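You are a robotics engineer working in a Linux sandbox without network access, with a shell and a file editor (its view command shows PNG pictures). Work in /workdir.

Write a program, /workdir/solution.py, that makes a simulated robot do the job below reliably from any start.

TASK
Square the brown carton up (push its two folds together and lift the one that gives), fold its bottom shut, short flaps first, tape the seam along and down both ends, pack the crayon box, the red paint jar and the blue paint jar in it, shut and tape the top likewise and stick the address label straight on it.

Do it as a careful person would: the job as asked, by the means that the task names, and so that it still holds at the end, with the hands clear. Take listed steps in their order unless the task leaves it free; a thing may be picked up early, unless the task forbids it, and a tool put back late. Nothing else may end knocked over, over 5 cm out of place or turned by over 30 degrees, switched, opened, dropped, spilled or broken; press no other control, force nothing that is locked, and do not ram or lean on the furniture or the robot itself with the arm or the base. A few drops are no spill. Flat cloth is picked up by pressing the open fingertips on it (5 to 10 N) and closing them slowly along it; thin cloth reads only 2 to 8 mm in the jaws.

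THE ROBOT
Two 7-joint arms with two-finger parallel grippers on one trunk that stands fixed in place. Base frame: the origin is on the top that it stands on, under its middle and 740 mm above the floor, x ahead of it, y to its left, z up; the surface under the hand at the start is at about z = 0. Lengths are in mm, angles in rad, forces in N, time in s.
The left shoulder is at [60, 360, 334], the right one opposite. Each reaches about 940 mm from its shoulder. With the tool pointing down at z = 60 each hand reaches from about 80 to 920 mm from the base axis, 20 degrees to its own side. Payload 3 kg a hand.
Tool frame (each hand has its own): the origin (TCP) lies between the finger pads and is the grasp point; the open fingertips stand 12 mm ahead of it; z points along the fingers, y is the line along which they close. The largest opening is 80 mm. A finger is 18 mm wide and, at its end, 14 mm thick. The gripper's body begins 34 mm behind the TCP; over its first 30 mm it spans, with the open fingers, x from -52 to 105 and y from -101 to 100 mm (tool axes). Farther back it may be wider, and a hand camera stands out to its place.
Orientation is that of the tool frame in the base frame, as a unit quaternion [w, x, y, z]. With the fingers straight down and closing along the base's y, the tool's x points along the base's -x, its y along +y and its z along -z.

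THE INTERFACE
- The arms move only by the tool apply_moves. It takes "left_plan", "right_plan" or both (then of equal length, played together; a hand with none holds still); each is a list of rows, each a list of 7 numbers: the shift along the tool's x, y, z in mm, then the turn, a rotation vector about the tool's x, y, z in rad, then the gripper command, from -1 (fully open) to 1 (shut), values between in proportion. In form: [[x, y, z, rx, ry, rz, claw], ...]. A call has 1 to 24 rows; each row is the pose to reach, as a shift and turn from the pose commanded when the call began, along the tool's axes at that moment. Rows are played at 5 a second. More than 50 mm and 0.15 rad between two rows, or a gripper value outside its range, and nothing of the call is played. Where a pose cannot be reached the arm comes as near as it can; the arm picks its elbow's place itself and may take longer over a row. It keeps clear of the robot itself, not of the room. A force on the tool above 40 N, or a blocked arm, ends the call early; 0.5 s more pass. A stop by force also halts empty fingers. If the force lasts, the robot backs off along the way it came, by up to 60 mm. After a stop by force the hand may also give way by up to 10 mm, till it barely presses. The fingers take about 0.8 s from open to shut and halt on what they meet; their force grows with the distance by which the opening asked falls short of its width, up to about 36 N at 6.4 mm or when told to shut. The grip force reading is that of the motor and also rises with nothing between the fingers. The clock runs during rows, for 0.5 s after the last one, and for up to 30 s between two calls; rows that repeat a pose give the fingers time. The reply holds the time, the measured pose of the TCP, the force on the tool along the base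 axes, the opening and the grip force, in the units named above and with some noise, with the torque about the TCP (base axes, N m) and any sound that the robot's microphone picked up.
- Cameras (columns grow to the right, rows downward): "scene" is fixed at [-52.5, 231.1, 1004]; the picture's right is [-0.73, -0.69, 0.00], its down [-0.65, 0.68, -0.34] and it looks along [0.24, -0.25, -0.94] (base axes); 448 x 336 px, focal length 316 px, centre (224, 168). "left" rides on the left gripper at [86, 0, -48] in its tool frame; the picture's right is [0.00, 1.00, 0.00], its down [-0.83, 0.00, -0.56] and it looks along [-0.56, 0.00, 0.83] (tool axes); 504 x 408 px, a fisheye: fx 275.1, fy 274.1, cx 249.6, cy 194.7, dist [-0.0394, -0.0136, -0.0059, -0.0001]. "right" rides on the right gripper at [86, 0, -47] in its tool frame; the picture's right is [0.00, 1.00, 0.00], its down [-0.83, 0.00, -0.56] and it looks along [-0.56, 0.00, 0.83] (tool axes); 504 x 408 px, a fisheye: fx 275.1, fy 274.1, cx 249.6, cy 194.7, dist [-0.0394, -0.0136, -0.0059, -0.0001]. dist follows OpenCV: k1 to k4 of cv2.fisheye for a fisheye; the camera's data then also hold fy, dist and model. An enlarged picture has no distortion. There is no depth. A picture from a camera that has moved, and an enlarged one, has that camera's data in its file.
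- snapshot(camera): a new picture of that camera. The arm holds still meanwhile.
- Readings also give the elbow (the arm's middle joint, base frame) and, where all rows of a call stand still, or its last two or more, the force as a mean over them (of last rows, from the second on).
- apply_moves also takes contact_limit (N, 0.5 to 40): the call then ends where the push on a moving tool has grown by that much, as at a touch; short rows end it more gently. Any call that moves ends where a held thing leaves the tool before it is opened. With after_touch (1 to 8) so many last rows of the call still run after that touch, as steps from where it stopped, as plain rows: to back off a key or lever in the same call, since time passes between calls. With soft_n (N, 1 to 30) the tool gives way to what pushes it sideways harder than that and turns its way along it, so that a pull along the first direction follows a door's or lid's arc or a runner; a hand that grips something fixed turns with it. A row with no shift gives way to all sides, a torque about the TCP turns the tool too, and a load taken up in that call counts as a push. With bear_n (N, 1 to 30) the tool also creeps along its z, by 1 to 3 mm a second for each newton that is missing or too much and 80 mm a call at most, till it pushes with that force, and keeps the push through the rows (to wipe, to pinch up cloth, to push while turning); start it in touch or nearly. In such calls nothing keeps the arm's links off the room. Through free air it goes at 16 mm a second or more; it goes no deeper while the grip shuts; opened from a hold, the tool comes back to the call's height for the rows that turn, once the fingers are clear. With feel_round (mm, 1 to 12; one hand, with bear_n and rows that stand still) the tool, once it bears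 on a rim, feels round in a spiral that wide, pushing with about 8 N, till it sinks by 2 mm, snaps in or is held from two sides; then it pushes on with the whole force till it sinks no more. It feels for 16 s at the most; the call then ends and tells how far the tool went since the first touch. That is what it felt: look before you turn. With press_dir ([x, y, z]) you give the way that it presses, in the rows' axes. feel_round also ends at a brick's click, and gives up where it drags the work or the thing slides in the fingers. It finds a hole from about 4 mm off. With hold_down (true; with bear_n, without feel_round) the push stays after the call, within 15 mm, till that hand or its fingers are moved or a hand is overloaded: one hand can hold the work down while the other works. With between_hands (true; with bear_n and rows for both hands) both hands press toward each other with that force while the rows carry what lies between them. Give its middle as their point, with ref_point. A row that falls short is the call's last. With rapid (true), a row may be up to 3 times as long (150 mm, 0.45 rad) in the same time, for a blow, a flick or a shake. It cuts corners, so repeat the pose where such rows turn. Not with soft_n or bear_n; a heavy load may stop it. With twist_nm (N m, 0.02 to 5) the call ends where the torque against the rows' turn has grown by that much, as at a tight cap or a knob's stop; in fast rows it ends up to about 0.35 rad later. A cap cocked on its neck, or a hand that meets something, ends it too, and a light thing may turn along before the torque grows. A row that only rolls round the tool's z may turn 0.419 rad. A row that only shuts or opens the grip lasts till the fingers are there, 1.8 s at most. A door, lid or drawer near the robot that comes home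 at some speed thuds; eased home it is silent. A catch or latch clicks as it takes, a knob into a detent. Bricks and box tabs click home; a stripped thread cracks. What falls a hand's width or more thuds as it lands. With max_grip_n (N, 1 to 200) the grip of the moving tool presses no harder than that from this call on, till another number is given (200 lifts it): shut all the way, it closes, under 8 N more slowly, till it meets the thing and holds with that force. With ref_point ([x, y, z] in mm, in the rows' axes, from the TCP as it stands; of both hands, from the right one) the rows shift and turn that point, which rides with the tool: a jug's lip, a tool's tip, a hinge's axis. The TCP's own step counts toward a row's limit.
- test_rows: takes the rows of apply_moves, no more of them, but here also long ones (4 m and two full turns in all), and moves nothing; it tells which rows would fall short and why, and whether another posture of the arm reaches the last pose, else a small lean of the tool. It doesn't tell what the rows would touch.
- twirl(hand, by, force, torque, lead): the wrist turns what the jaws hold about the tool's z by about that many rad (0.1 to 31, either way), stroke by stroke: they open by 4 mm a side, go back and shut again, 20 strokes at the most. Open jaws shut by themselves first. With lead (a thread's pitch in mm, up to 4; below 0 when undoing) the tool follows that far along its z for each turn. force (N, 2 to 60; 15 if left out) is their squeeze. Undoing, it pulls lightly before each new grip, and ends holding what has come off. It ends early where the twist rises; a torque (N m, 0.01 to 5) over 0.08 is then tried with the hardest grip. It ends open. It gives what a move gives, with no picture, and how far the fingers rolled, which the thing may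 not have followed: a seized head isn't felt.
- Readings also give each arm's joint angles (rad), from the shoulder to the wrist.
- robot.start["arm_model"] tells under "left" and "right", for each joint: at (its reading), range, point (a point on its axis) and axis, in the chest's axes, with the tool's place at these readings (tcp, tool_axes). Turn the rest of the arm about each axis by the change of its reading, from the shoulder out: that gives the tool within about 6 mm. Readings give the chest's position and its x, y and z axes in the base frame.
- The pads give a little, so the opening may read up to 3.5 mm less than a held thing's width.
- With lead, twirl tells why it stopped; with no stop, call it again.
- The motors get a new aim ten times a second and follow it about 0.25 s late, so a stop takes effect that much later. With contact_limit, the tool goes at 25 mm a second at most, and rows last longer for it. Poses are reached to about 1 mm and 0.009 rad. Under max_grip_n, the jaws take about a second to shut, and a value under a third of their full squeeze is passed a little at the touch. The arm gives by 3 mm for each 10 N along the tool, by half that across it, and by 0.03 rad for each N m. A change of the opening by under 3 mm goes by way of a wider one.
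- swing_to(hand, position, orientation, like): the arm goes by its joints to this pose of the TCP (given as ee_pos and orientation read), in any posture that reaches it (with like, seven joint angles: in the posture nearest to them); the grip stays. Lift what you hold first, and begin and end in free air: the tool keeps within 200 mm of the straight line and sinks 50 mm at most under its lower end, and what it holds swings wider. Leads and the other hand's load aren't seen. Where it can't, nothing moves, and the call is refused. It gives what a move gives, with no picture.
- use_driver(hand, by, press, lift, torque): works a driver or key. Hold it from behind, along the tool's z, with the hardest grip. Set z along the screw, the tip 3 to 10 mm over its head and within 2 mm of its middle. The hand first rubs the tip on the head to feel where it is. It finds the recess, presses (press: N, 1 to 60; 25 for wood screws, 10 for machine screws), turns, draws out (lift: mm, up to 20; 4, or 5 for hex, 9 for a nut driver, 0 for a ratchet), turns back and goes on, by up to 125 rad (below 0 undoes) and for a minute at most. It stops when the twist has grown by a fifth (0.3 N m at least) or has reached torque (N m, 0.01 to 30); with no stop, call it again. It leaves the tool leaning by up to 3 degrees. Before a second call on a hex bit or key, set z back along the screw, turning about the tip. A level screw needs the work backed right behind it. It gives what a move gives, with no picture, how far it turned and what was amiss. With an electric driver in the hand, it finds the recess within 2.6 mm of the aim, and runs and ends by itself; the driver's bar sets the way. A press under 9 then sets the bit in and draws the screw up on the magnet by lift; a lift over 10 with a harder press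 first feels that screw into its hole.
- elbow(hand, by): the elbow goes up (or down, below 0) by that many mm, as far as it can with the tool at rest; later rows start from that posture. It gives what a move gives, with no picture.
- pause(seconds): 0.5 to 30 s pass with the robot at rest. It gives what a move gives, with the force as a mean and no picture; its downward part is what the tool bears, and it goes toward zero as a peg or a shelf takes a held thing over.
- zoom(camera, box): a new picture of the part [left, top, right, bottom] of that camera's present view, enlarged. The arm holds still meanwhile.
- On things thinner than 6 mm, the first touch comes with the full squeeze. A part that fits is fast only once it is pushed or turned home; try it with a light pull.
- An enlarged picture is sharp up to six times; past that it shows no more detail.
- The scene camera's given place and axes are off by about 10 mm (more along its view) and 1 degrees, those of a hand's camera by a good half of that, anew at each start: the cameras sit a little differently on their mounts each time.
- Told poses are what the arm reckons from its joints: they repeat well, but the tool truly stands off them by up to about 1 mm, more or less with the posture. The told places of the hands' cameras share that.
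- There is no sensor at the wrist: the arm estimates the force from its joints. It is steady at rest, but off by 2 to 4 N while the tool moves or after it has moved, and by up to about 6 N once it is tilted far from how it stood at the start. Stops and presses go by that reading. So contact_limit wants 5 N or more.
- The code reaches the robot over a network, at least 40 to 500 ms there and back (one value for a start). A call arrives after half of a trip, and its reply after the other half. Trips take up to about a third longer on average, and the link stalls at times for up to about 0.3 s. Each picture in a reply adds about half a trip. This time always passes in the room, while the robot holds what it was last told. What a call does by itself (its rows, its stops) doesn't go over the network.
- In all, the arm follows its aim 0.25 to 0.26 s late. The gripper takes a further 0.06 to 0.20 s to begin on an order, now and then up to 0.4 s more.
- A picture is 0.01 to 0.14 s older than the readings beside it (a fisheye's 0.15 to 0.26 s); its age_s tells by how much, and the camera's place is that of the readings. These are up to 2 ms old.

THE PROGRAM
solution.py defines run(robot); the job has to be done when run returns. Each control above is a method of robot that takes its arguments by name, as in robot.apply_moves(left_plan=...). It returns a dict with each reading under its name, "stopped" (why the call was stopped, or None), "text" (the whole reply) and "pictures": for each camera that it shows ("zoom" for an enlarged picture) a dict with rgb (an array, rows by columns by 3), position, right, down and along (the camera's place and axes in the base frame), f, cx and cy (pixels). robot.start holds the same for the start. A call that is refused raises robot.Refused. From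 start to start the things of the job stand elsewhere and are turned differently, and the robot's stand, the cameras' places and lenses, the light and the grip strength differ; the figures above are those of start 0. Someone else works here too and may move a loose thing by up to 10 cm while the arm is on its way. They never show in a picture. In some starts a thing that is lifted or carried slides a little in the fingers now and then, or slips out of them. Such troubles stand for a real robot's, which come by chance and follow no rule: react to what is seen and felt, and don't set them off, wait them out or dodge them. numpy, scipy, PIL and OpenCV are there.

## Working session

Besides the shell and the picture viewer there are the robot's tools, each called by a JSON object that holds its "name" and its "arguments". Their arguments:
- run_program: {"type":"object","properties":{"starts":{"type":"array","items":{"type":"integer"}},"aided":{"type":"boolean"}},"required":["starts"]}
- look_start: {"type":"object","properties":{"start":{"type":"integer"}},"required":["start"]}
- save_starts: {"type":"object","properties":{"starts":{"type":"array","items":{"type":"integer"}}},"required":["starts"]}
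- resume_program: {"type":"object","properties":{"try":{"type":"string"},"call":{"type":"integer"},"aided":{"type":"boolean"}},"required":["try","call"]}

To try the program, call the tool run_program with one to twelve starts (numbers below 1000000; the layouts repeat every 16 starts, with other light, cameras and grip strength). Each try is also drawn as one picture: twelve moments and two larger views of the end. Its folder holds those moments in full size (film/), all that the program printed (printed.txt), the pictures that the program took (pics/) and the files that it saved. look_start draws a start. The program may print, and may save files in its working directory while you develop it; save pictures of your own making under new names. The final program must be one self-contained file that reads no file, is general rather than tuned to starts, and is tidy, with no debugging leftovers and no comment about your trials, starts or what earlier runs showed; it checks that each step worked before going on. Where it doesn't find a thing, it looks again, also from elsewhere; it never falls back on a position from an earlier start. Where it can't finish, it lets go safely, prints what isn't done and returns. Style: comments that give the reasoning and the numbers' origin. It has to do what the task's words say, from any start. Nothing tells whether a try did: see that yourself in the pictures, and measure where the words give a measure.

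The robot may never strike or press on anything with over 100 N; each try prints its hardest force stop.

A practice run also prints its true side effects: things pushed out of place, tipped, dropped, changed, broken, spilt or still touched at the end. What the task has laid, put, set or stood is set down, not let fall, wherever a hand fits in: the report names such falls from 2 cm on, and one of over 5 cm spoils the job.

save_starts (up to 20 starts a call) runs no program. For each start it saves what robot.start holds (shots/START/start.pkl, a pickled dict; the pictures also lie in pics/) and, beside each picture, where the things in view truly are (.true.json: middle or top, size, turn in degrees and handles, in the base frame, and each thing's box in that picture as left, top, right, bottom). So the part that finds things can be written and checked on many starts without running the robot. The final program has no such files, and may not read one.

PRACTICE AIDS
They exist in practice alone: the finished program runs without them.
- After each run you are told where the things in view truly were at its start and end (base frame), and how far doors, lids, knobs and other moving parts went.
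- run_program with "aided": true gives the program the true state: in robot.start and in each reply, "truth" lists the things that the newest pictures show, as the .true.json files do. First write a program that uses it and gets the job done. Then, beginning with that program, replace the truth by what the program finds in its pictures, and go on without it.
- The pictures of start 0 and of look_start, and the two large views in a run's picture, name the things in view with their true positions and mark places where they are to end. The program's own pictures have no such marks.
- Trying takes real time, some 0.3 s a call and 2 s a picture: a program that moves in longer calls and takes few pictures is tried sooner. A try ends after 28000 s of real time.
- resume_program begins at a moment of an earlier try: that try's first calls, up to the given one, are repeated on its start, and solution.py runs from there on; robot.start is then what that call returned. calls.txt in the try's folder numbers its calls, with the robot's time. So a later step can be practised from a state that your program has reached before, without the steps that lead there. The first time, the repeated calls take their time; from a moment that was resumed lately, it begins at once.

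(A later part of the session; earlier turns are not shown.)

```bash
cd /workdir && cat src/e_things.py src/f_eyes.py src/dev.py build.py mock.py
```

```text
# ------------------------------------------------------------------ the things of the job
# Their sizes were measured in pictures. A tint weighs the logarithms of red, green and blue;
# with weights that sum to 0, shadows and wood grain drop out, and as only its step across an
# outline counts, so does a colour cast. Its contrast is about half of that step.

Tint = collections.namedtuple("Tint", "weights contrast")
BROWN = Tint((1, -0.6, -0.4), 0.07)
ORANGE = Tint((1, 0, -1), 0.3)
RED = Tint((1, -1.5, 0.5), 0.3)
BLUE = Tint((-1, 0, 1), 0.5)
YELLOW = Tint((-0.5, 1.5, -1), 0.35)
WHITE = Tint((-1, 0, 1), 0.15)
BRIGHT = Tint((0, 0, 1), 0.3)

HALF_LONG, HALF_WIDE, FLAP = 104.0, 74.0, 71.0      # the carton outside, and a flap's length
HINGE = {"short": vec(102, 0, 44), "long": vec(72, 0, 48)}      # from the middle of the walls
SHUT, ON_FLAPS = 50.0, 119.0        # from there to a shut end, and to the tips of open flaps
FOLD = 170.0                        # from the flat carton's middle to either fold
BOARD_TOP = 6.0
ROLLER = vec(141.5, -50.5, 28)      # the middle of the tape gun's roller
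LEAFLET_FACE = pose((0, -96.5, 0), turn(X, -27.5 * DEG))


def flat_carton():
    """x runs from the fold that stays on the table to the one that gives. Each layer is a long and
    a short wall with their flaps; the short walls slope by 2 degrees."""
    slope = turn(Y, -2 * DEG)
    long_walls = [Block((0, -119, 0), (200, 119, 4), pose(p)) for p in ((-FOLD, 0, 0), (-30, 0, 9))]
    short_walls = [Block((0, -115, 0), (140, 115, 4), pose(p, slope)) for p in ((30, 0, 0), (-FOLD, 0, 4))]
    return Thing("carton", BROWN, long_walls + short_walls)


def carton_shapes(quarters, upper, lower=0):
    """Walls and flaps of the squared carton, rolled by so many quarter turns about its seam (x).
    `upper` holds the angles of the short and long flaps at the one end, `lower` that of all at
    the other, in degrees from open (0) toward shut (90)."""
    height = HALF_WIDE if quarters % 2 else SHUT if lower else ON_FLAPS
    shapes = []
    for k, kind in enumerate(("short", "long") * 2):
        side = pose(Z * height, turn(X, quarters * np.pi / 2) @ turn(Z, k * np.pi / 2))
        (out, _, up), half = HINGE[kind], HALF_LONG if kind == "long" else HALF_WIDE
        shapes.append(Block((out - 2, 2 - half, -up), (out + 2, half - 2, up), side))
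        for end, angle in ((0, upper[kind]), (np.pi, lower)):
            flap = side @ pose(R=turn(X, end)) @ pose(HINGE[kind], turn(Y, -angle * DEG))
            shapes.append(Block((-2, 5 - half, 0), (2, half - 5, FLAP), flap))
    return shapes


def leaflet():
    """A sheet that leans back (toward y) on two fins."""
    return Thing("leaflet", WHITE, [Block((-210, 0, 0), (210, 1.5, 297), LEAFLET_FACE)],
                 [Block((-185, -30, 0), (185, 0, 210), pose((0, 96, 0), turn(X, 26 * DEG)))])


def tape_gun():
    """Lying on its side, x toward its nose; the handle and the roll's hub are red."""
    return Thing("tape gun", RED, [Block((-153.5, -28, 14), (-25, -10, 44)), Post((37, 8), 37, 53.5, 54.5)],
                 [Post((37, 8), 54, 0, 53), Post(ROLLER, 16, 0, 52), Block((60, -55, 0), (135, 0, 52))])


def label():
    """x runs from the end that is pinched to the other."""
    return Thing("label", BRIGHT, [Block((-45, -31, -0.3), (45, 31, 0.3))])


FEEDER = Block((-21, -58, -75), (93, 58, -1))       # under the label, which overhangs it by 24 mm


def goods_board():
    return Thing("goods board", BROWN, [Block((-85, -80, 0), (85, 80, BOARD_TOP))])


def crayon_box():
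    return Thing("crayon box", YELLOW, [Block((-26, -47.5, 0), (26, 47.5, 22))])


def jar(name, tint):
    """Lid and paint have the same tint, but the paint shows only dimly through the glass."""
    return Thing(name, tint, [Post((0, 0), 24, 31, 40)], [Post((0, 0), 22, 0, 28)])


# ------------------------------------------------------------------ looking

SEEN = 0.5      # the least support at which a thing counts as found


def level(angle):
    return vec(np.cos(angle), np.sin(angle), 0)


def down(heading, lean=0.0):
    """Axes of a tool that points down, its camera toward the heading and its back leaning that way."""
    return turn(Z, heading) @ turn(Y, lean) @ axes(-Z, x=X)


class Eyes(Motion):
    """Finds things with the hand cameras. The scene camera is left aside: it is too coarse for
    this work, and the arms hide much from it."""

    def __init__(self, robot):
        super().__init__(robot)
        self.mount = {h: inv(self.arm[h].T) @ View(robot.start["pictures"][h]).told for h in OTHER}
        self.fix = {h: np.eye(4) for h in OTHER}

    def view(self, hand):
        picture = self.robot.snapshot(camera=hand)["pictures"][hand]
        return View(picture, self.fix[hand], self.frame + [arm.as_obstacle() for arm in self.arm.values()])

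    def look(self, hand, eye, target, turns=range(0, 360, 45)):
        """A view of a point from a place, the picture's right toward any of `turns` (degrees);
        given as a list, which is empty if the camera can't get there."""
        cameras = [pose(eye, axes(vec(*target) - eye, x=level(a * DEG))) for a in turns]
        try:
            self.travel(hand, *[[T @ inv(self.mount[hand])] for T in cameras], least=15)
        except Failed:
            log("no look", hand, vec(*eye))  #DEV
            return []
        self.rest()     # pictures are older than the readings, so the arm must have come to rest
        return [self.view(hand)]

    def calibrate(self, hand, stations):
        """Learn how the hand's camera sits from views of the table; gives these views."""
        views = [view for eye, target, a in stations for view in self.look(hand, eye, target, [a])]
        middle = np.mean([target for _, target, _ in stations], 0)
        points = grid(pose(middle), np.arange(-250, 300.0), np.arange(-300, 300.0))
        shown = {view: view.sees(points[::5, ::5]).repeat(5, 0).repeat(5, 1) for view in views}
        matches = [(a, b, *table_matches(a, b, points, shown[a], shown[b]))
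                   for a, b in itertools.combinations(views, 2)]
        self.fix[hand], agreeing = mount_error(matches)
        log("calibrated", hand, self.fix[hand][:3, 3], rotvec(self.fix[hand][:3, :3]) / DEG, agreeing, [len(m[2]) for m in matches])  #DEV
        for view in views:
            view.T = view.told @ self.fix[hand]
        return views

    def spot(self, thing, views, reach, spin):
        """Look for a thing within `reach` mm and `spin` degrees of its pose, and update that."""
        spin *= DEG * any(isinstance(shape, Block) for shape in thing.marked)    # round things don't turn
        T, support = fit(thing, views, [other for other in self.things if other is not thing], reach, spin)
        T, support = dev_spot(self, thing, views, reach, spin, T, support)  #DEV
        if support >= SEEN:
            thing.T = T
        return support >= SEEN

    def search(self, thing, hands, reach=200, spin=90):
        """Look for a thing from one side after another."""
        middle, views = thing.middle(), []
        for bearing, hand in itertools.product((150, 210, 90, 270, 0), hands):
            eye = vec(*middle[:2], 330 + middle[2] / 2) + 130 * level(bearing * DEG)
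            eye[0] = np.clip(eye[0], 260, 520)      # where the hands have room
            if self.arm[OTHER[hand]].as_obstacle().distance(eye) < 200:
                self.park(OTHER[hand])
            new = self.look(hand, eye, middle)
            views = views[-1:] + new
            if new and self.spot(thing, views, reach, spin):
                return
        raise Failed(f"the {thing.name} was not found")

    def find(self, thing, hands=tuple(OTHER)):
        """Update a thing's pose; tells whether the hands could stay where they were for that."""
        views = [self.view(hand) for hand in hands]
        if self.spot(thing, views, 16, 6) or self.spot(thing, views, 130, 45):
            return True
        self.search(thing, hands)
        return False

    def approach(self, thing, paths, **how):
        """Bring one hand or both to the start of their work on a thing. paths(T) gives each hand's
        choice of paths for the thing at T. The thing may be moved while the arms are on their way,
        so it is looked at on arrival. Gives each hand's path, fitted to what was seen."""
        how.setdefault("skip", [thing])
        for _ in range(5):
            planned, choices = thing.T, paths(thing.T)
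            if len(choices) == 2:
                chosen = self.travel_both(choices, **how)
            else:
                chosen = {hand: self.travel(hand, *choices[hand], **how) for hand in choices}
            stayed = self.find(thing, list(chosen))
            off, askew = gap(planned, thing.T)
            if stayed and off < 12 and askew < 5 * DEG:
                return {hand: paths(thing.T)[hand][number] for hand, number in chosen.items()}
        raise Failed(f"the {thing.name} was never where the hands came to it")

    def reach_for(self, thing, hand, paths, **how):
        return self.approach(thing, lambda T: {hand: paths(T)}, **how)[hand]


import pickle, json, os, time, traceback
np.set_printoptions(precision=2, suppress=True, linewidth=200)
_LOG = open('log.txt', 'a') if '/runs/' in os.getcwd() else None
_CALLS = [0]
def _fmt(x):
    if isinstance(x, np.ndarray):
        return '[' + ' '.join(_fmt(v) for v in x) + ']'
    if isinstance(x, (float, np.floating)):
        return f'{x:.1f}' if abs(x) >= 10 else f'{x:.2f}'
    if isinstance(x, (list, tuple)): return '(' + ' '.join(_fmt(v) for v in x) + ')'
    return str(x).split('; the commanded')[0].replace('the force on the tool changed by as much as was asked','touch')
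def log(*a, level=1):
    s = f'#{_CALLS[0]} ' + ' '.join(_fmt(x) for x in a)
    if _LOG: _LOG.write(('  ' if level > 1 else '') + s + '\n'); _LOG.flush()
    elif level < 2: print(s)
class Spy:
    """dev wrapper: counts calls, keeps truth, logs sounds"""
    def __init__(s, robot):
        s._r = robot; s.start = robot.start; s.Refused = robot.Refused; s.truth = {}
        s._take(robot.start)
    def _take(s, r):
        jars = []
        for t in r.get('truth') or []:
            t = dict(t); t.pop('box', None); t['call'] = _CALLS[0]
            if t['name'] == 'paint jar': jars.append(t)
            s.truth[t['name']] = t
        if jars: s.truth['jars'] = jars
    def __getattr__(s, n):
        f = getattr(s._r, n)
        def g(**k):
            r = f(**k)
            if n != 'test_rows': _CALLS[0] += 1
            s._take(r)
            for line in r.get('text', '').split('\n'):
                if line and n != 'test_rows' and not line.startswith(('t:', 'stopped', 'stops so far', 'left_', 'right_', 'chest', 'left joints', 'right joints', 'pictures')): log('TEXT', line[:300], level=2 if n in ('zoom', 'snapshot') else 1)
            return r
        return g
MOCK = False
import sys,glob,re
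# build.py test.py  -> dev solution ; build.py final -> tidy solution
parts=[open(f).read() for f in sorted(glob.glob('/workdir/src/[a-z]_*.py'))]
body=''.join(parts)
if sys.argv[1]=='final':
    body=''.join(l for l in body.splitlines(True) if '#DEV' not in l).rstrip()+'\n'
    open('/workdir/solution.py','w').write(body)
else:
    dev=open('/workdir/src/dev.py').read()
    open('/workdir/lib.py','w').write(body+dev)
    open('/workdir/solution.py','w').write(body+dev+''.join(open(f).read() for f in sys.argv[1:]))
compile(open('/workdir/solution.py').read(),'solution.py','exec')
import sys,pickle,runpy,numpy as np
from scipy.spatial.transform import Rotation
import lib
from lib import *
from tr import truth
class Mock:
    class Refused(Exception): pass
    def __init__(s,start):
        s.start=pickle.load(open(f'/workdir/shots/{start}/start.pkl','rb')); s.tr=truth(start); s.start['truth']=s.tr
        s.a={h:Arm(h,s.start) for h in OTHER}; s.t=0; s.n=0; s.trace=[]
    def rep(s,stopped=None):
        r={'stopped':stopped,'t':round(s.t,1),'text':'','pictures':{}}; s.n+=1
        for h,a in s.a.items():
            T=a.chain.tool_pose(a.q)
            r.update({h+'_ee_pos':T[:3,3],h+'_orientation':np.roll(Rotation.from_matrix(T[:3,:3]).as_quat(),1),h+'_joint angles':a.q,h+'_ft_force':[0,0,0],h+'_moment':[0,0,0],h+'_grip_width':a.opening})
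        return r
    def swing_to(s,hand,position,orientation,like=None):
        a=s.a[hand]; a.aim=pose(position,Rotation.from_quat(np.roll(orientation,-1)).as_matrix())
        a.q=a.chain.solve(np.array(like),a.aim,20)[0][0]; s.t+=1.5; return s.rep()
    def apply_moves(s,left_plan=None,right_plan=None,**k):
        for h,p in (('left',left_plan),('right',right_plan)):
            if p is None: continue
            a=s.a[h]; A=a.aim; assert 1<=len(p)<=24
            for row in p:
                T=A@pose(row[:3],turn(row[3:6],1)); d=gap(T,a.aim); assert d[0]<=50.01 and d[1]<=0.1501,d
                a.aim=T; a.q=a.chain.solve(a.q,T,8)[0][0]; a.opening=(1-row[6])*40
            n=len(p)
        s.t+=n/5+.5
        return s.rep('the force on the tool changed by as much as was asked' if 'contact_limit' in k else None)
    def pause(s,seconds): s.t+=seconds; return s.rep()
    def snapshot(s,camera): r=s.rep(); r['pictures']={camera:s.start['pictures'][camera]}; return r
    def zoom(s,camera,box): r=s.rep(); r['pictures']={'zoom':s.start['pictures']['scene']}; return r
if __name__=='__main__':
    m=Mock(int(sys.argv[1]))
    if len(sys.argv)>2:
        import re
        for line in ''.join(open(f'runs/{r}_start{sys.argv[1]}/log.txt').read() for r in sys.argv[2:]).splitlines():
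            k=re.search(r'(?:rows|swing) (left|right).* q \[(.*?)\]',line)
            if k: a=m.a[k[1]]; a.q=np.array(k[2].split(),float); a.aim=a.chain.tool_pose(a.q)
        m.start.update({k:v for k,v in m.rep().items() if k!='pictures'})
    g=runpy.run_path('/workdir/solution.py'); g['run'].__globals__['MOCK']=True
    g['run'](m); print('mock ok',m.t,'s',m.n,'calls')
```

```bash
cd /workdir && cat src/g_carton.py
```

```text
# ------------------------------------------------------------------ work on the carton
# The places are those at which both arms can do a step within their joints' ranges. At the last
# two the carton stands with its seam (its x) toward the left hand.

SQUARING_PLACE = flat_pose(478, -250, -90 * DEG)
TAPING_PLACE = flat_pose(460, -145, 108 * DEG)
PACKING_PLACE = flat_pose(420, -212, 114 * DEG)
END = {"left": 1, "right": -1}      # each hand's end of the seam


def squaring_grip(angle, squeeze):
    """Both tools, in the flat carton's frame, when it has opened by `angle` degrees and each hand
    aims `squeeze` mm beyond its fold. The short wall that gives turns about its lower crease; from
    72 degrees on it stays and the other fold rises, or the carton would topple.
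    A flat finger would lock the two layers together, so each hand leans and meets its fold with
    the fingertips' edge alone, at the crease's height."""
    wall = np.interp(angle, [0, 40, 80], [0, 40, 72])
    crease = vec(30, 0, 4)
    left = crease + turn(Y, (angle - wall) * DEG) @ vec(-200, 0, 0)
    right = crease + turn(Y, -wall * DEG) @ vec(140, 0, 0)
    inward = unit(right - left) * squeeze
    opened = np.interp(angle, [8, 30], [0, 1])      # then the tips lie outside and under the creases
    left_lean = np.interp(angle, [40, 80], [10, 24])
    right_lean = np.interp(angle, [8, 40, 80, 140], [18, 0, 0, 48])
    return {"left": placed(down(np.pi, left_lean * DEG), (-9, 0, TIP), left + inward + opened * vec(-3, 0, -1)),
            "right": placed(down(np.pi, -right_lean * DEG), (9, 0, TIP), right - inward + opened * vec(3, 0, -4))}


def flap_paths(hand, kind, first, last):
    """Ways for a fingertip to push a flap from one angle to another (degrees), from the middle of
    the walls. Fingers cling to card, so the tip rolls on the flap at a fixed distance from the
    crease. Short flaps are pushed with one finger of the open hand, which can reach into the
    carton; long ones with the shut hand, leaning toward its own end to leave room for the other."""
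    way, long = np.sign(last - first), kind == "long"
    radius, roll = ((60, 6) if way > 0 else (52, 0)) if long else ((48, 20) if way > 0 else (52, 20))
    crease = pose(R=turn(Z, (1 - END[hand] + long) * np.pi / 2)) @ pose(HINGE[kind])
    paths = []
    for camera in (1, -1):
        R = turn(Y, roll * DEG) @ turn(X, long * 21 * DEG) @ axes(-Z, x=camera * Y)
        R = R if long else turn(Z, -camera * 15 * DEG) @ R
        inner = -np.sign(R[0, 1])
        corners = np.array([(x, inner * y, TIP) for x in (-9, 9) for y in ((-14, 14) if long else (40, 54))]) @ R.T
        flank = R @ vec(0, 0.32 * inner * (way if long else way > 0), -1)    # a finger's back tapers
        flank /= norm(flank[::2])
        path, before, r = [], None, radius
        for a in np.linspace(first, last, 1 + round(abs(last - first) / 8)) * DEG:
            along, facing = vec(-np.sin(a), 0, np.cos(a)), way * vec(np.cos(a), 0, np.sin(a))
            corner = corners[np.argmin(corners @ facing)]
            if flank @ facing > 0:      # the tip lies on the flap, else the flap's edge on the finger
                r += 0 if before is None else along @ (corner - before)
                touch = r * along
            else:
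                touch = FLAP * along - (FLAP - r) * flank
            p, before = touch + 2 * facing - corner, corner
            p[1] = -20 * long - corners[:, 1].mean()
            path.append(crease @ pose(p, R))
        paths.append(path)
    return paths


class CartonWork(Eyes):
    """Squares the carton, turns it and folds its flaps."""

    def __init__(self, robot):
        super().__init__(robot)
        self.carton = flat_carton()
        self.flaps = {"short": 0, "long": 0}    # at the end that is being worked on, in degrees
        self.other_flaps, self.height = 0, HALF_WIDE

    def reshape(self, quarters=0):
        """Redraw the carton, with the end that is being worked on so many quarter turns from up."""
        self.height = HALF_WIDE if quarters % 2 else SHUT if self.other_flaps else ON_FLAPS
        self.carton.marked = carton_shapes(quarters, self.flaps, self.other_flaps)

    def crowding(self, poses, shapes=None):
        """By how much the carton at these poses comes closer than 15 mm to the other things."""
        points = [p for shape in shapes or self.carton.marked for p, _ in shape.edges(12)]
        others = [thing for thing in self.things if thing is not self.carton] + self.frame[:3]
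        return sum(max(0, 15 - min(other.distance(at(T, points)).min() for other in others)) for T in poses)

    def free_place(self, place, shapes):
        """The place, shifted to the right as far as these shapes need to clear the other things."""
        return min((moved(place, vec(0.15, -1, 0) * d) for d in range(0, 101, 10)),
                   key=lambda T: self.crowding([T], shapes))

    # -------------------------------------------------------------- squaring

    def draw_out(self):
        """Slide the flat carton to where both hands reach its folds, under two pressed fingertips."""
        def lane(T):
            goals = [moved(SQUARING_PLACE, Y * d) for d in (0, 15, -15, 30, -30, 45)]
            lanes = [[T, moved(G, X * part * (T[0, 3] - G[0, 3])), G] for G in goals for part in (0, 0.3, 0.6, 0.85)]
            return min(lanes, key=lambda way: self.crowding(densify(way, 20, 0.1)))

        def paths(T):
            presses = [pose((-110, y, 9 + TIP), down(a * DEG)) for y, a in ((45, 90), (60, 135), (60, 45))]
            return [[moved(T @ P, Z * 110)] + [moved(W @ P, Z * 10) for W in lane(T)] for P in presses]

        for _ in range(4):
            self.grip("left", 80)
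            path = self.reach_for(self.carton, "left", paths, fingers=False)
            goal = lane(self.carton.T)[-1]
            off, askew = gap(self.carton.T, goal)
            if off < 20 and askew < 5 * DEG:
                return
            self.move("left", path[1])
            if self.touch("left", -Z * 22):
                self.follow(left=[self.arm["left"].aim], dwell=4, bear_n=10)
                sunk = Z * (self.arm["left"].aim - path[1])[2, 3]
                self.follow(left=[moved(T, sunk) for T in path[2:]], speed=90, spin=0.4, bear_n=10)
                self.carton.T = goal
            self.shift("left", Z * 110)
        raise Failed("the flat carton would not slide to the place for squaring")

    def open_carton(self, left_lift, right_lift):
        """Push the folds together and lift the one that gives; tells whether the carton opened.
        The lifts (mm) vary where the fingertips meet the folds."""
        def apart(T, hand, mm, up):
            return moved(T @ squaring_grip(2, -mm)[hand], Z * up)

        def paths(T):
            return {h: [[apart(T, h, 8, 110), apart(T, h, 8, 2)]
                        + [T @ squaring_grip(a, 0)[h] for a in (40, 80, 110, 132)]] for h in OTHER}

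        def lead(*stages, speed=50):
            steps = [s for a, b in zip(stages, stages[1:]) for s in np.linspace(a, b, 4)[1:]]
            return self.follow(speed=speed, **{h: [moved(T @ squaring_grip(*s)[h], Z * lift[h]) for s in steps]
                                               for h in OTHER})

        for hand in OTHER:
            self.grip(hand, 50)
        self.approach(self.carton, paths, fingers=False, least=-5)
        T, lift = self.carton.T, {"left": left_lift, "right": right_lift}
        # The edges must meet the creases within a millimetre, so each hand feels for the table.
        self.move_both(left=[apart(T, "left", 8, 4)], right=[apart(T, "right", 8, 1.5)], speed=70)
        for hand, arm in self.arm.items():
            if not self.touch(hand, -Z * 12, speed=5):
                raise Failed("the table was not felt beside the carton")
            lift[hand] += np.clip(at(arm.T, [(9, 0, TIP), (-9, 0, TIP)])[:, 2].min(), -2, 2)
            log("table", hand, at(arm.T, [(9, 0, TIP), (-9, 0, TIP)])[:, 2].min(), arm.force)  #DEV
        lead((2, -8), (2, -8), (2, -3), speed=20)
        for arm in self.arm.values():
            arm.aim = moved(arm.aim, Z * (arm.T - arm.aim)[2, 3])
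        stopped = lead((2, -3), (2, 12))
        log("edges", at(inv(T) @ self.arm["left"].T, (-9, 0, TIP)), at(inv(T) @ self.arm["right"].T, (9, 0, TIP)), self.arm["left"].force - self.arm["right"].force)  #DEV
        stopped = stopped or lead((2, 12), (8, 12), (14, 10), (20, 8), (28, 6))
        # Opened by 28 degrees the folds are 330 mm apart; lifted as one plank they stay 340.
        span = norm(at(self.arm["left"].T, (-9, 0, TIP)) - at(self.arm["right"].T, (9, 0, TIP)))
        log("span", span, self.arm["left"].force - self.arm["right"].force)  #DEV
        if stopped or not 326 < span < 335:
            self.follow(right=[apart(T, "right", 4, 2)], left=[apart(T, "left", 4, 2)], speed=40)
            self.move_both(**{h: [apart(T, h, 12, 4), apart(T, h, 12, 110)] for h in OTHER})
            return False
        # The creases spring back by about 55 degrees, less when held for a while; they stop at 135.
        stopped = lead((28, 6), (40, 6), (60, 3), (80, 2), (110, 2), (130, 2))
        self.rest(20)
        if stopped or lead((130, 2), (120, 0), (100, -1), (84, -2)):
            raise Failed("the carton stuck while it was squared")
        self.move_both(left=[moved(self.arm["left"].aim, T[:3, :3] @ d) for d in ((-6, 0, -22), (-45, 0, 0))],
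                       right=[moved(self.arm["right"].aim, T[:3, :3] @ d) for d in ((50, 0, 0), (80, 0, 20))], speed=40)
        self.carton.T = T @ flat_pose(-68, 0, np.pi)
        self.reshape(-1)
        return True

    def square(self):
        for lifts in ((-0.2, 0), (0.3, 0.5), (-0.2, -0.8), (-0.6, 0.8), (0.6, 0), (0, 1.5)):
            self.draw_out()
            if self.open_carton(*lifts):
                return
        raise Failed("the carton would not open")

    # -------------------------------------------------------------- carrying and turning

    def lifting_paths(self, T, goal, rolled_height=None, leans=(35, 22)):
        """Ways for the hands to press the end walls between their open fingers and take the carton
        from T to the goal; given the height of its middle afterward, with a quarter turn about the
        seam. The hands then begin leaning against that turn and end leaning with it."""
        A = T @ pose(Z * self.height)
        if rolled_height is None:
            B, lifted = goal @ pose(Z * self.height), self.height + 8
            holds = [(lean, 0, vec(0, 0, 10)) for lean in leans]
        else:
            B, lifted = goal @ pose(Z * rolled_height, turn(X, np.pi / 2)), 152     # flap tips swing at 140
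            holds = [(45, back, vec(0, 15, 15) * (rolled_height == SHUT)) for back in (45, 55, 65)]
        way = [between(A, B, s) for s in np.linspace(0, 1, 7)]
        way = [A] + [moved(K, Z * (lifted - K[2, 3])) for K in way] + [B]

        def path(end, lean, back, spot):
            R = turn(X, -back * DEG) @ down((1 - end) * np.pi / 2, lean * DEG)
            off, near, pressing, freed = (placed(R, (-9, 0, TIP), spot + end * X * (HALF_LONG + d))
                                          for d in (45, 9, -4.5, 4))    # 4.5 mm too deep: about 10 N
            return [A @ off, A @ near] + [K @ pressing for K in way] + [B @ freed, B @ off]

        return {hand: [path(END[hand], *hold) for hold in holds] for hand in OTHER}

    def carry(self, goal, rolled_height=None):
        for hand in OTHER:
            self.grip(hand, 60)
        paths = self.approach(self.carton, lambda T: self.lifting_paths(T, goal, rolled_height))

        def lead(part, **how):
            self.move_both(**{hand: paths[hand][part] for hand in OTHER}, **how)
            return (self.arm["left"].force - self.arm["right"].force) @ self.carton.T[:3, 0] / 2

        idle = lead(slice(1, 2))
        squeeze = lead(slice(2, 3), speed=25) - idle
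        log("squeeze", squeeze)  #DEV
        if squeeze < 3 and not MOCK:  #DEV
            raise Failed("the hands did not get hold of the carton")  #DEV
        lead(slice(3, -3), speed=90, spin=0.5)
        lead(slice(-3, None), speed=55)
        self.carton.T = goal

    def stand_bottom_up(self):
        self.carry(self.free_place(TAPING_PLACE, carton_shapes(0, self.flaps)), ON_FLAPS)
        self.reshape()

    def turn_over(self):
        """Two quarter turns. The hand that packs needs room under the flaps, once they are spread."""
        place = self.free_place(PACKING_PLACE, [Block((-175, -80, 0), (215, 80, 20)), Block((-104, -135, 0), (104, 135, 20))])
        self.carry(between(self.carton.T, PACKING_PLACE, 0.8), HALF_WIDE)
        self.flaps, self.other_flaps = {"short": 0, "long": 0}, 90
        self.reshape(-1)
        self.carry(place, SHUT)
        self.reshape()

    # -------------------------------------------------------------- flaps

    def fold(self, kind, last, stays, hold=0, **limit):
        """Push both flaps of a kind to the angle `last` and hold them there for some seconds, after
        which they spring back to about `stays`. Tells whether they went all the way."""
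        way = np.sign(last - self.flaps[kind])
        first = self.flaps[kind] - 14 * way

        def paths(T):
            C = T @ pose(Z * self.height)
            return {h: [[moved(C @ path[0], Z * 80)] + [C @ P for P in path]
                        for path in flap_paths(h, kind, first, last)] for h in OTHER}

        for hand in OTHER:
            self.grip(hand, 0 if kind == "long" else 80)
        chosen = self.approach(self.carton, paths)
        self.move_both(**{h: chosen[h][:2] for h in OTHER}, speed=80)
        stopped = self.follow(**{h: chosen[h][2:] for h in OTHER}, speed=50, **limit)
        log("fold", kind, last, stopped, self.arm["left"].force, self.arm["right"].force); dev_state(self)  #DEV
        if hold and not stopped:
            self.rest(hold)
        # Back along the same arc till the flaps have let go of the fingers, then up.
        angles = np.linspace(first, last, len(chosen["left"]) - 1)
        here = np.argmin([gap(P, self.arm["left"].T)[0] for P in chosen["left"][1:]])
        free = 0 if stopped else np.abs(angles - (stays - 35 * way)).argmin()
        self.move_both(**{h: chosen[h][1:][free:here + 1][::-1] + [moved(chosen[h][1 + free], Z * 80)]
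                          for h in OTHER}, speed=90)
        if not stopped:
            self.flaps[kind] = stays
            self.reshape()
        return not stopped

    def spread_flaps(self):
        """Fold the top flaps outward: upright, they would keep the hand from reaching the floor."""
        if not (self.fold("short", -152, -80) and self.fold("long", -118, -51)):
            raise Failed("the top flaps would not fold outward")

    def shut_flaps(self, depth, hold):
        """The short flaps are creased far into the carton, so that they spring back to level and
        no further; if one stands any higher, the long flaps catch on its edge."""
        for _ in range(3):
            self.fold("short", depth, 90, hold, contact_limit=25)
            if self.fold("long", 94, 47, 12, contact_limit=18):
                return
            self.flaps = {"short": 60, "long": min(self.flaps["long"], -10)}
            depth, hold = min(depth + 6, 164), 25
        raise Failed("the long flaps catch on the short ones")
```

```bash
cd /workdir && cat t/common.py t/steps.py && ls t
```

```text
def leaflet_shapes(T):
    lean = T @ pose((0, -96, 0), turn(X, -28 * DEG))
    return [Block(lean, (-212, 0, 0), (212, 20, 302)), Block(T, (-212, 10, 0), (212, 98, 195))]
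def world_from_truth(m, spy):
    t = spy.truth
    fp = lambda n: flat_pose(*t[n]['centre'][:2], t[n]['yaw'] * DEG)
    if 'carton leaflet' in t: m.things['leaflet'] = leaflet_shapes(fp('carton leaflet'))
    else: m.things['leaflet'] = leaflet_shapes(flat_pose(510, -165, -90 * DEG))
    if 'goods board' in t: m.things['goods'] = [Block(fp('goods board'), (-85, -80, 0), (85, 80, 46))]
    m.things['feeder'] = [Block(flat_pose(60, 165, 0), (-85, -60, 0), (60, 60, 76))]
    m.things['gun'] = [Post((188, -480), 56, 58), Block(flat_pose(170, -515, 10 * DEG), (-155, -35, 0), (153, 0, 56))]
    m.things["wall"] = [Block(pose(), (722, -2000, 0), (900, 2000, 2000)), Block(pose(), (-900, -1300, 0), (900, -1070, 2000)), Block(pose(), (450,-2000,712),(900,2000,1100))]
def state(spy, tag='', cam='scene', box=None):
    r = spy.zoom(camera=cam, box=box) if box else spy.snapshot(camera=cam)
    s = []
    for t in r.get('truth') or []:
        n = t['name']
        if n.startswith('brown carton') and 'now' in t: s.append(n[13:].replace(' flap', '').replace('bottom', 'B').replace('top', 'T') + f"={t['now']:.0f}")
        elif n in ('brown carton',) or ('tape' in n and ('gun' not in n or t['centre'][2]>32)): s.append(f"{n} {t.get('centre')} yaw {t.get('yaw')} tilt {t.get('tilt')};")
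    log('STATE', tag, ' '.join(sorted(s)))
    return r
def down(heading, tilt=0.0):
    """tool down, camera (tool x) toward heading; tilt>0 leans the hand's back toward the camera side"""
    h = vec(np.cos(heading), np.sin(heading), 0)
    return axes(-Z * np.cos(tilt) - h * np.sin(tilt), x=h + Z * -np.sin(tilt) * 1e-3)
def drag(m, hand, F, G, press, z, skip=()):
    a = m.arm[hand]
    m.travel(hand, [moved(F @ press, Z*(z+60)), moved(F@press, Z*(z+14)), moved(G@press,Z*(z+14))], fingers=False, skip=skip)
    m.shift(hand, -Z*38)
    m.follow(**{hand:[moved(a.aim, -Z*20)]}, contact_limit=6, speed=15)
    m.follow(**{hand:[a.aim]}, dwell=4, bear_n=10)
    log(m.follow(**{hand:[G @ inv(F) @ a.aim]}, bear_n=10, speed=90), a.T[:3,3], a.force)
    m.shift(hand, Z*70)
def move_leaflet(m, A, B):
    R = m.arm['right']
    g = pose((0, -94, 0), turn(X, -27.5 * DEG)) @ pose((0, 0, 287), turn(Y,-35*DEG)@axes(-Z, x=X))
    up = pose((0, 0, -45))
    m.grip('right', 50)
    m.travel('right', [A@g@up, A@g, B@g, B@g@up], skip=('leaflet',))
    m.move('right', A@g, speed=60); m.robot.snapshot(camera='right'); f0=R.force
    log('leaflet width', m.grip('right', 0), R.force-f0)
    m.move('right', moved(A@g,Z*4)); m.rest(); log(R.force-f0, R.moment)
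    m.move('right', moved(B@g,Z*4), B@g)
    m.grip('right', 50); m.move('right', B@g@up)
    m.things['leaflet'] = leaflet_shapes(B)
CAMT = pose((86,0,-48), Rotation.from_matrix(np.array([[0,1,0],[-0.827,0,-0.562],[-0.562,0,0.827]]).T).as_matrix())
def campose(pos, target, right):
    return pose(pos, axes(vec(*target)-vec(*pos), x=right)) @ inv(CAMT)

def begin(robot):
    spy = Spy(robot); m = Motion(spy); world_from_truth(m, spy)
    m.things['leaflet'] = leaflet_shapes(flat_pose(510,-820,-90*DEG))
    m.things['goods'] = [Block(flat_pose(338,205,0), (-85, -80, 0), (85, 80, 46))]
    return spy, m, m.arm['left'], m.arm['right']
box=[205,0,345,105]
def roll_paths(c, a, n, dest, yaw, sign, z0=0, lean=45*DEG):
    """c contact middle, a long axis (to left), n left end wall normal; turn sign*90deg about a"""
    u0 = turn(a, -sign*45*DEG) @ Z
    out = {}
    for hand, s in (('left', 1), ('right', -1)):
        u = unit(u0 - n*(n@u0)); nn = s*n
        R = axes(-nn*np.cos(lean) - u*np.sin(lean), x=nn)
        out[hand] = lambda g, R=R, s=s: placed(R, (-9,0,12.4), c + s*a*(104+g))
    moves = []
    for f in np.linspace(0,1,7):
        p = c + f*(dest-c); p[2] = 152
        moves.append(pose(p, turn(Z, yaw*f) @ turn(a, sign*f*90*DEG)) @ pose(-c))
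    moves.append(moved(moves[-1], Z*(dest[2]-152)))
    return out, moves
def roll(m, spy, c, a, n, dest, yaw, sign):
    H, moves = roll_paths(c, a, n, dest, yaw, sign)
    L, R = m.arm['left'], m.arm['right']
    for h in H:
        m.grip(h, 60)
        m.travel(h, [H[h](40), H[h](0)] + [M@H[h](0) for M in moves] + [moves[-1]@H[h](30)], skip=('carton',))
    m.move_both(**{h: [H[h](8)] for h in H}); f0 = (L.force-R.force)@a
    m.move_both(**{h: [H[h](-4)] for h in H}, speed=25); log('squeeze', ((L.force-R.force)@a-f0)/2)
    m.move_both(**{h: [M@H[h](-4) for M in moves] for h in H}, speed=90, spin=0.5); log('squeeze', L.force-R.force)
    state(spy, 'rolled', box=box)
    m.move_both(**{h: [moves[-1]@H[h](g) for g in (4,40)] for h in H}, speed=50)
    state(spy, 'let go', box=box)
def gun_shapes(G):
    return [Post(at(G,(37,8,0)),54,55), Block(G,(-154,-28,14),(-25,-10,44)), Block(G,(60,-63,0),(154,0,52))]
def grasp(side,tilt,x=-42,z=31): return pose((x,-19,z), turn(Y,-tilt*DEG)@axes(-Z,x=X*side))
def gunpose(C,s,z,gamma):
    return C@placed(axes(Y,x=vec(np.cos(gamma*DEG),0,-np.sin(gamma*DEG))),(141.5,-50.5,28),(s,0,z))
def carry(m,A,B,z):
    def P(C,h,g,up=0): return C@pose(R=turn(Z,0 if h=='left' else np.pi))@placed(down(0,35*DEG),(-9,0,12.4),(104+g,0,z+up))
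    way=densify([A,B],50,.1)
    for h in OTHER:
        m.grip(h,60); m.travel(h,[P(A,h,40),P(A,h,0)]+[P(C,h,0,6) for C in way]+[P(B,h,40)],skip=('carton',))
    m.move_both(**{h:[P(A,h,10)] for h in OTHER}); m.move_both(**{h:[P(A,h,-4)] for h in OTHER},speed=25)
    m.move_both(**{h:[P(C,h,-4,6) for C in way]+[P(B,h,-4)] for h in OTHER},speed=80,spin=.4)
    m.move_both(**{h:[P(B,h,4),P(B,h,40)] for h in OTHER},speed=60)
def hold_path(C,s,tilt,side=1,r=60):
    out=[]
    for f in (30,45,55,65,75,85,90):
        d=r*np.sin(f*DEG)-4*np.cos(f*DEG); z=r*np.cos(f*DEG)+4*np.sin(f*DEG)-4
        out.append((C@placed(turn(Y,tilt*DEG)@axes(-Z,x=X*side),(9*side*np.sign(tilt),0,12.4),(s,0,z)),min(80,2*(70-d))))
    out[0]=(out[1][0],80)
    return [(moved(out[0][0],Z*45),80)]+out
def gun_load(g):
    b=[(x,-19,29,18) for x in (-140,-110,-80)]+[(37+30*np.cos(a),8+30*np.sin(a),28,34) for a in np.arange(6)*np.pi/3]+[(105,-30,28,28),(137,-45,15,19),(137,-45,40,19)]
    b=np.array(b,float); b[:,:3]=at(inv(g),b[:,:3]); return b
def zoom_at(spy,p,half,cam='scene',tag=''):
    v=View(spy.start['pictures'][cam] if MOCK else spy.snapshot(camera=cam)['pictures'][cam]) if cam!='scene' or 'V' not in spy.__dict__ else spy.V
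    if cam=='scene': spy.V=v
    u=v.pixel(vec(*p)); r=half/norm(vec(*p)-v.T[:3,3])*v.f[0]; h,w=v.rgb.shape[:2]
    u=np.clip(u,r,(w-r,h-r))
    return state(spy,tag,cam,box=[int(u[0]-r),int(u[1]-r),int(u[0]+r),int(u[1]+r)])
def tape_rig(robot):
    spy,m,L,R=begin(robot); del m.things['gun']
    C=flat_pose(463,-100,116*DEG,171); g=grasp(1,22); R.load=gun_load(g); R.opening=0
    m.things['carton']=[Block(C,(-104,-76,-171),(104,76,0))]
    def go(*ps,speed=30,look=True):
        st=m.follow(right=[gunpose(C,*a)@g for a in ps],speed=speed)
        G=inv(C)@R.T@inv(g)
        log(ps[-1],st,'roller',at(G,(141.5,-50.5,28)),'gam',np.arctan2(-G[2,0],G[0,0])/DEG,'F',R.force@C[:3,:3],'M',R.moment@C[:3,:3],'w',R.width,'LF',L.force@C[:3,:3])
        if look:
            zoom_at(spy,at(C,(ps[-1][0],0,ps[-1][1])),100)
            if not MOCK: log('   gun off',(vec(*spy.truth['red tape gun']['centre'])-at(R.T@inv(g),(0,0,29)))@C[:3,:3])
        if st: raise Failed(st)
    return spy,m,L,R,C,g,go
def look_from(m,hand,target,pos,n=8):
    Ts=[campose(pos,target,vec(np.cos(a),np.sin(a),0.01)) for a in np.arange(n)*2*np.pi/n]
    Ts.sort(key=lambda T:gap(T,m.arm[hand].T)[1]+3*T[2,2])
    for T in Ts:
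        if m.margin(hand,[T])>25: return m.travel(hand,[T])
    raise Failed('no look')
def swept(m,hand,path):
    a=m.arm[hand]; tr=m.postures(hand,[a.aim]+path,seeds=[a.q],other=False)[0][0]
    P,r=a.chain.balls(tr,a.on_tool()); return Balls(P.reshape(-1,3),np.tile(r,len(P)))
TIP=12.4; FLAP=71.0
def side_frame(C, heading, long):
    """at a flap's hinge: x outward, z up"""
    return C @ pose(R=turn(Z, heading)) @ pose((72, 0, 48) if long else (102, 0, 44))
def flap_path(S, R, corners, angles, r, inward=True):
    """Tool poses that roll a fingertip on a flap without sliding"""
    sign = 1 if inward else -1
    path, last = [], None
    for f in angles:
        u, n = vec(-np.sin(f), 0, np.cos(f)), sign * vec(np.cos(f), 0, np.sin(f))
        k = np.argmin(corners @ R.T @ n)
        if last is not None and k != last and n @ R[:, 2] < 0:
            r += u @ R @ (corners[k] - corners[last])
        last = k
        if n @ R[:, 2] > 0:     # the flap's edge lies on the finger's side
            T = placed(R, corners[k] - (FLAP - r) * Z, FLAP * u + 2 * n)
        else:
            T = placed(R, corners[k], r * u + 2 * n)
        T[1, 3] = -(R @ corners.mean(0))[1]
        path.append(S @ T)
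    return path
def short_paths(C, hand, a0, a1, r, tilt=20):
    S = side_frame(C, 0 if hand == 'left' else np.pi, False); out = []
    for side in (1, -1):
        R = turn(Z, -side*15*DEG) @ turn(Y, tilt*DEG) @ axes(-Z, x=side*Y)
        k = -np.sign(R[0, 1])
        corners = np.array([(x, k*y, TIP) for x in (-9, 9) for y in (40, 54)])
        out.append(flap_path(S, R, corners, np.linspace(a0, a1, 1+int(abs(a1-a0)/8))*DEG, r, a1 > a0))
    return S, out
def long_paths(C, hand, a0, a1, r, tilt):
    S = side_frame(C, -np.pi/2 if hand == 'left' else np.pi/2, True)
    return S, [flap_path(S, down(0, tilt*DEG), np.array([(-9, 0, TIP), (9, 0, TIP)]), np.linspace(a0, a1, 1+int(abs(a1-a0)/8))*DEG, r, a1 > a0)]
def roll2(m, spy, K, K2, sign, first, offset):
    """K, K2: carton frames (x long axis) before and after; offset: grip place in K"""
    moves = [moved(between(K, K2, f), Z*(152-between(K, K2, f)[2, 3])) for f in np.linspace(0, 1, 7)] + [K2]
    def H(h, g):
        e = 1 if h == 'left' else -1
        up = K[:3, :3].T @ turn(K[:3, 0], -sign*first*DEG) @ Z
        return placed(axes(-e*X - up, x=e*X), (-9, 0, TIP), offset + e*(104+g)*X)
    for h in OTHER: m.grip(h, 60)
    m.travel_both({h: [[K@H(h, 40), K@H(h, 0)] + [M@H(h, 0) for M in moves] + [K2@H(h, 40)]] for h in OTHER}, skip=('carton',))
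    m.move_both(**{h: [K@H(h, 8)] for h in OTHER}); m.move_both(**{h: [K@H(h, -4)] for h in OTHER}, speed=25)
    m.move_both(**{h: [M@H(h, -4) for M in moves] for h in OTHER}, speed=90, spin=0.5); log('squeeze', m.arm['left'].force-m.arm['right'].force)
    m.move_both(**{h: [K2@H(h, g) for g in (4, 40)] for h in OTHER}, speed=50)
    m.things['carton'] = [Block(K2, (-104, -74, -50), (104, 74, 119))]
    zoom_at(spy, K2[:3, 3], 200)
ITEM={'box':dict(h=22,w=52,s=34,y=5,yaw=0,roll=22,tilt=22,pitch=10,off=30,depth=13,drop=17),'jar':dict(h=40,w=48,s=14,y=29,yaw=29,roll=12,tilt=22,pitch=0,off=3,depth=17,drop=11.5)}
def item_grasp(k):
    d=ITEM[k]; return placed(turn(X,d['tilt']*DEG)@axes(-Z,x=Y),(0,0,TIP),(0,d['off'],d['h']/2-d['depth']))
def slot(C,k,e,c):
    d=ITEM[k]
    return C@flat_pose(e*d['s'],c*d['y'],(0 if c>0 else np.pi)+e*c*d['yaw']*DEG,-42+d['h']/2+d['drop'])@pose(R=turn(Y,-e*c*d['roll']*DEG)@turn(X,d['pitch']*DEG))

def fold_paths(C, hand, long, a0, a1, r, roll=20, pitch=25, s=25, op=80):
    S = side_frame(C, (0 if hand == 'left' else np.pi) + long*np.pi/2, abs(long)); out = []
    sign = 1 if a1 > a0 else -1
    for side in (1, -1):
        R = turn(Z, -side*15*DEG*(not long)) @ turn(Y, roll*DEG) @ turn(X, long*pitch*DEG) @ axes(-Z, x=side*Y)
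        k = -np.sign(R[0, 1])
        corners = np.array([(x, k*y, TIP) for x in (-9, 9) for y in ((op/2, op/2+14) if op else (-14, 14))]) @ R.T
        face = R @ vec(0, 0.32*k*(sign > 0 if op else sign), -1); face /= norm(face[::2])
        path, last, rr = [], None, r
        for f in np.linspace(a0, a1, 1+int(abs(a1-a0)/8))*DEG:
            u, n = vec(-np.sin(f), 0, np.cos(f)), sign*vec(np.cos(f), 0, np.sin(f))
            c = corners[np.argmin(corners @ n)]
            if last is not None and face @ n > 0: rr += u @ (c - last)
            last = c
            p = 2*n - c + (rr*u if face @ n > 0 else FLAP*u - (FLAP-rr)*face)
            p[1] = -long*s - corners[:, 1].mean()
            path.append(S @ pose(p, R))
        out.append(path)
    return out
def fold(m,spy,C,long,a0,a1,r,back,**k):
    for h in OTHER: m.grip(h,k.get('op',80))
    ps={}
    for h in OTHER:
        ps[h]=[]
        for q in fold_paths(C,h,long,a0,a1,r,**k):
            if a0<-30: q=[moved(q[0],unit((q[0]-q[-1])[:3,3]*(1,1,0))*12)]+q
            n=int((back-a0)/(a1-a0)*(len(q)-1))
            ps[h].append([moved(q[0],Z*75)]+q+q[-2:n-1:-1]+[moved(q[n],Z*80)]); deep=len(q)+1
    ps=m.travel_both(ps,skip=('carton',)); L,R=m.arm['left'],m.arm['right']
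    m.move_both(**{h:ps[h][1:2] for h in OTHER},speed=80); f0=L.force,R.force
    for a,b in ((2,6),(6,deep),(deep,99)):
        m.move_both(**{h:ps[h][a:b] for h in OTHER},speed=60 if b<99 else 100); log(b,(L.force-f0[0])@C[:3,:3],(R.force-f0[1])@C[:3,:3]); zoom_at(spy,C[:3,3]+Z*40,200)
common.py
e1.py
e10.py
e11.py
e12.py
e13.py
e14.py
e15.py
e16.py
e17.py
e18.py
e19.py
e2.py
e20.py
e21.py
e22.py
e23.py
e24.py
e25.py
e26.py
e27.py
e28.py
e3.py
e4.py
e5.py
e6.py
e7.py
e8.py
e9.py
none.py
steps.py
```

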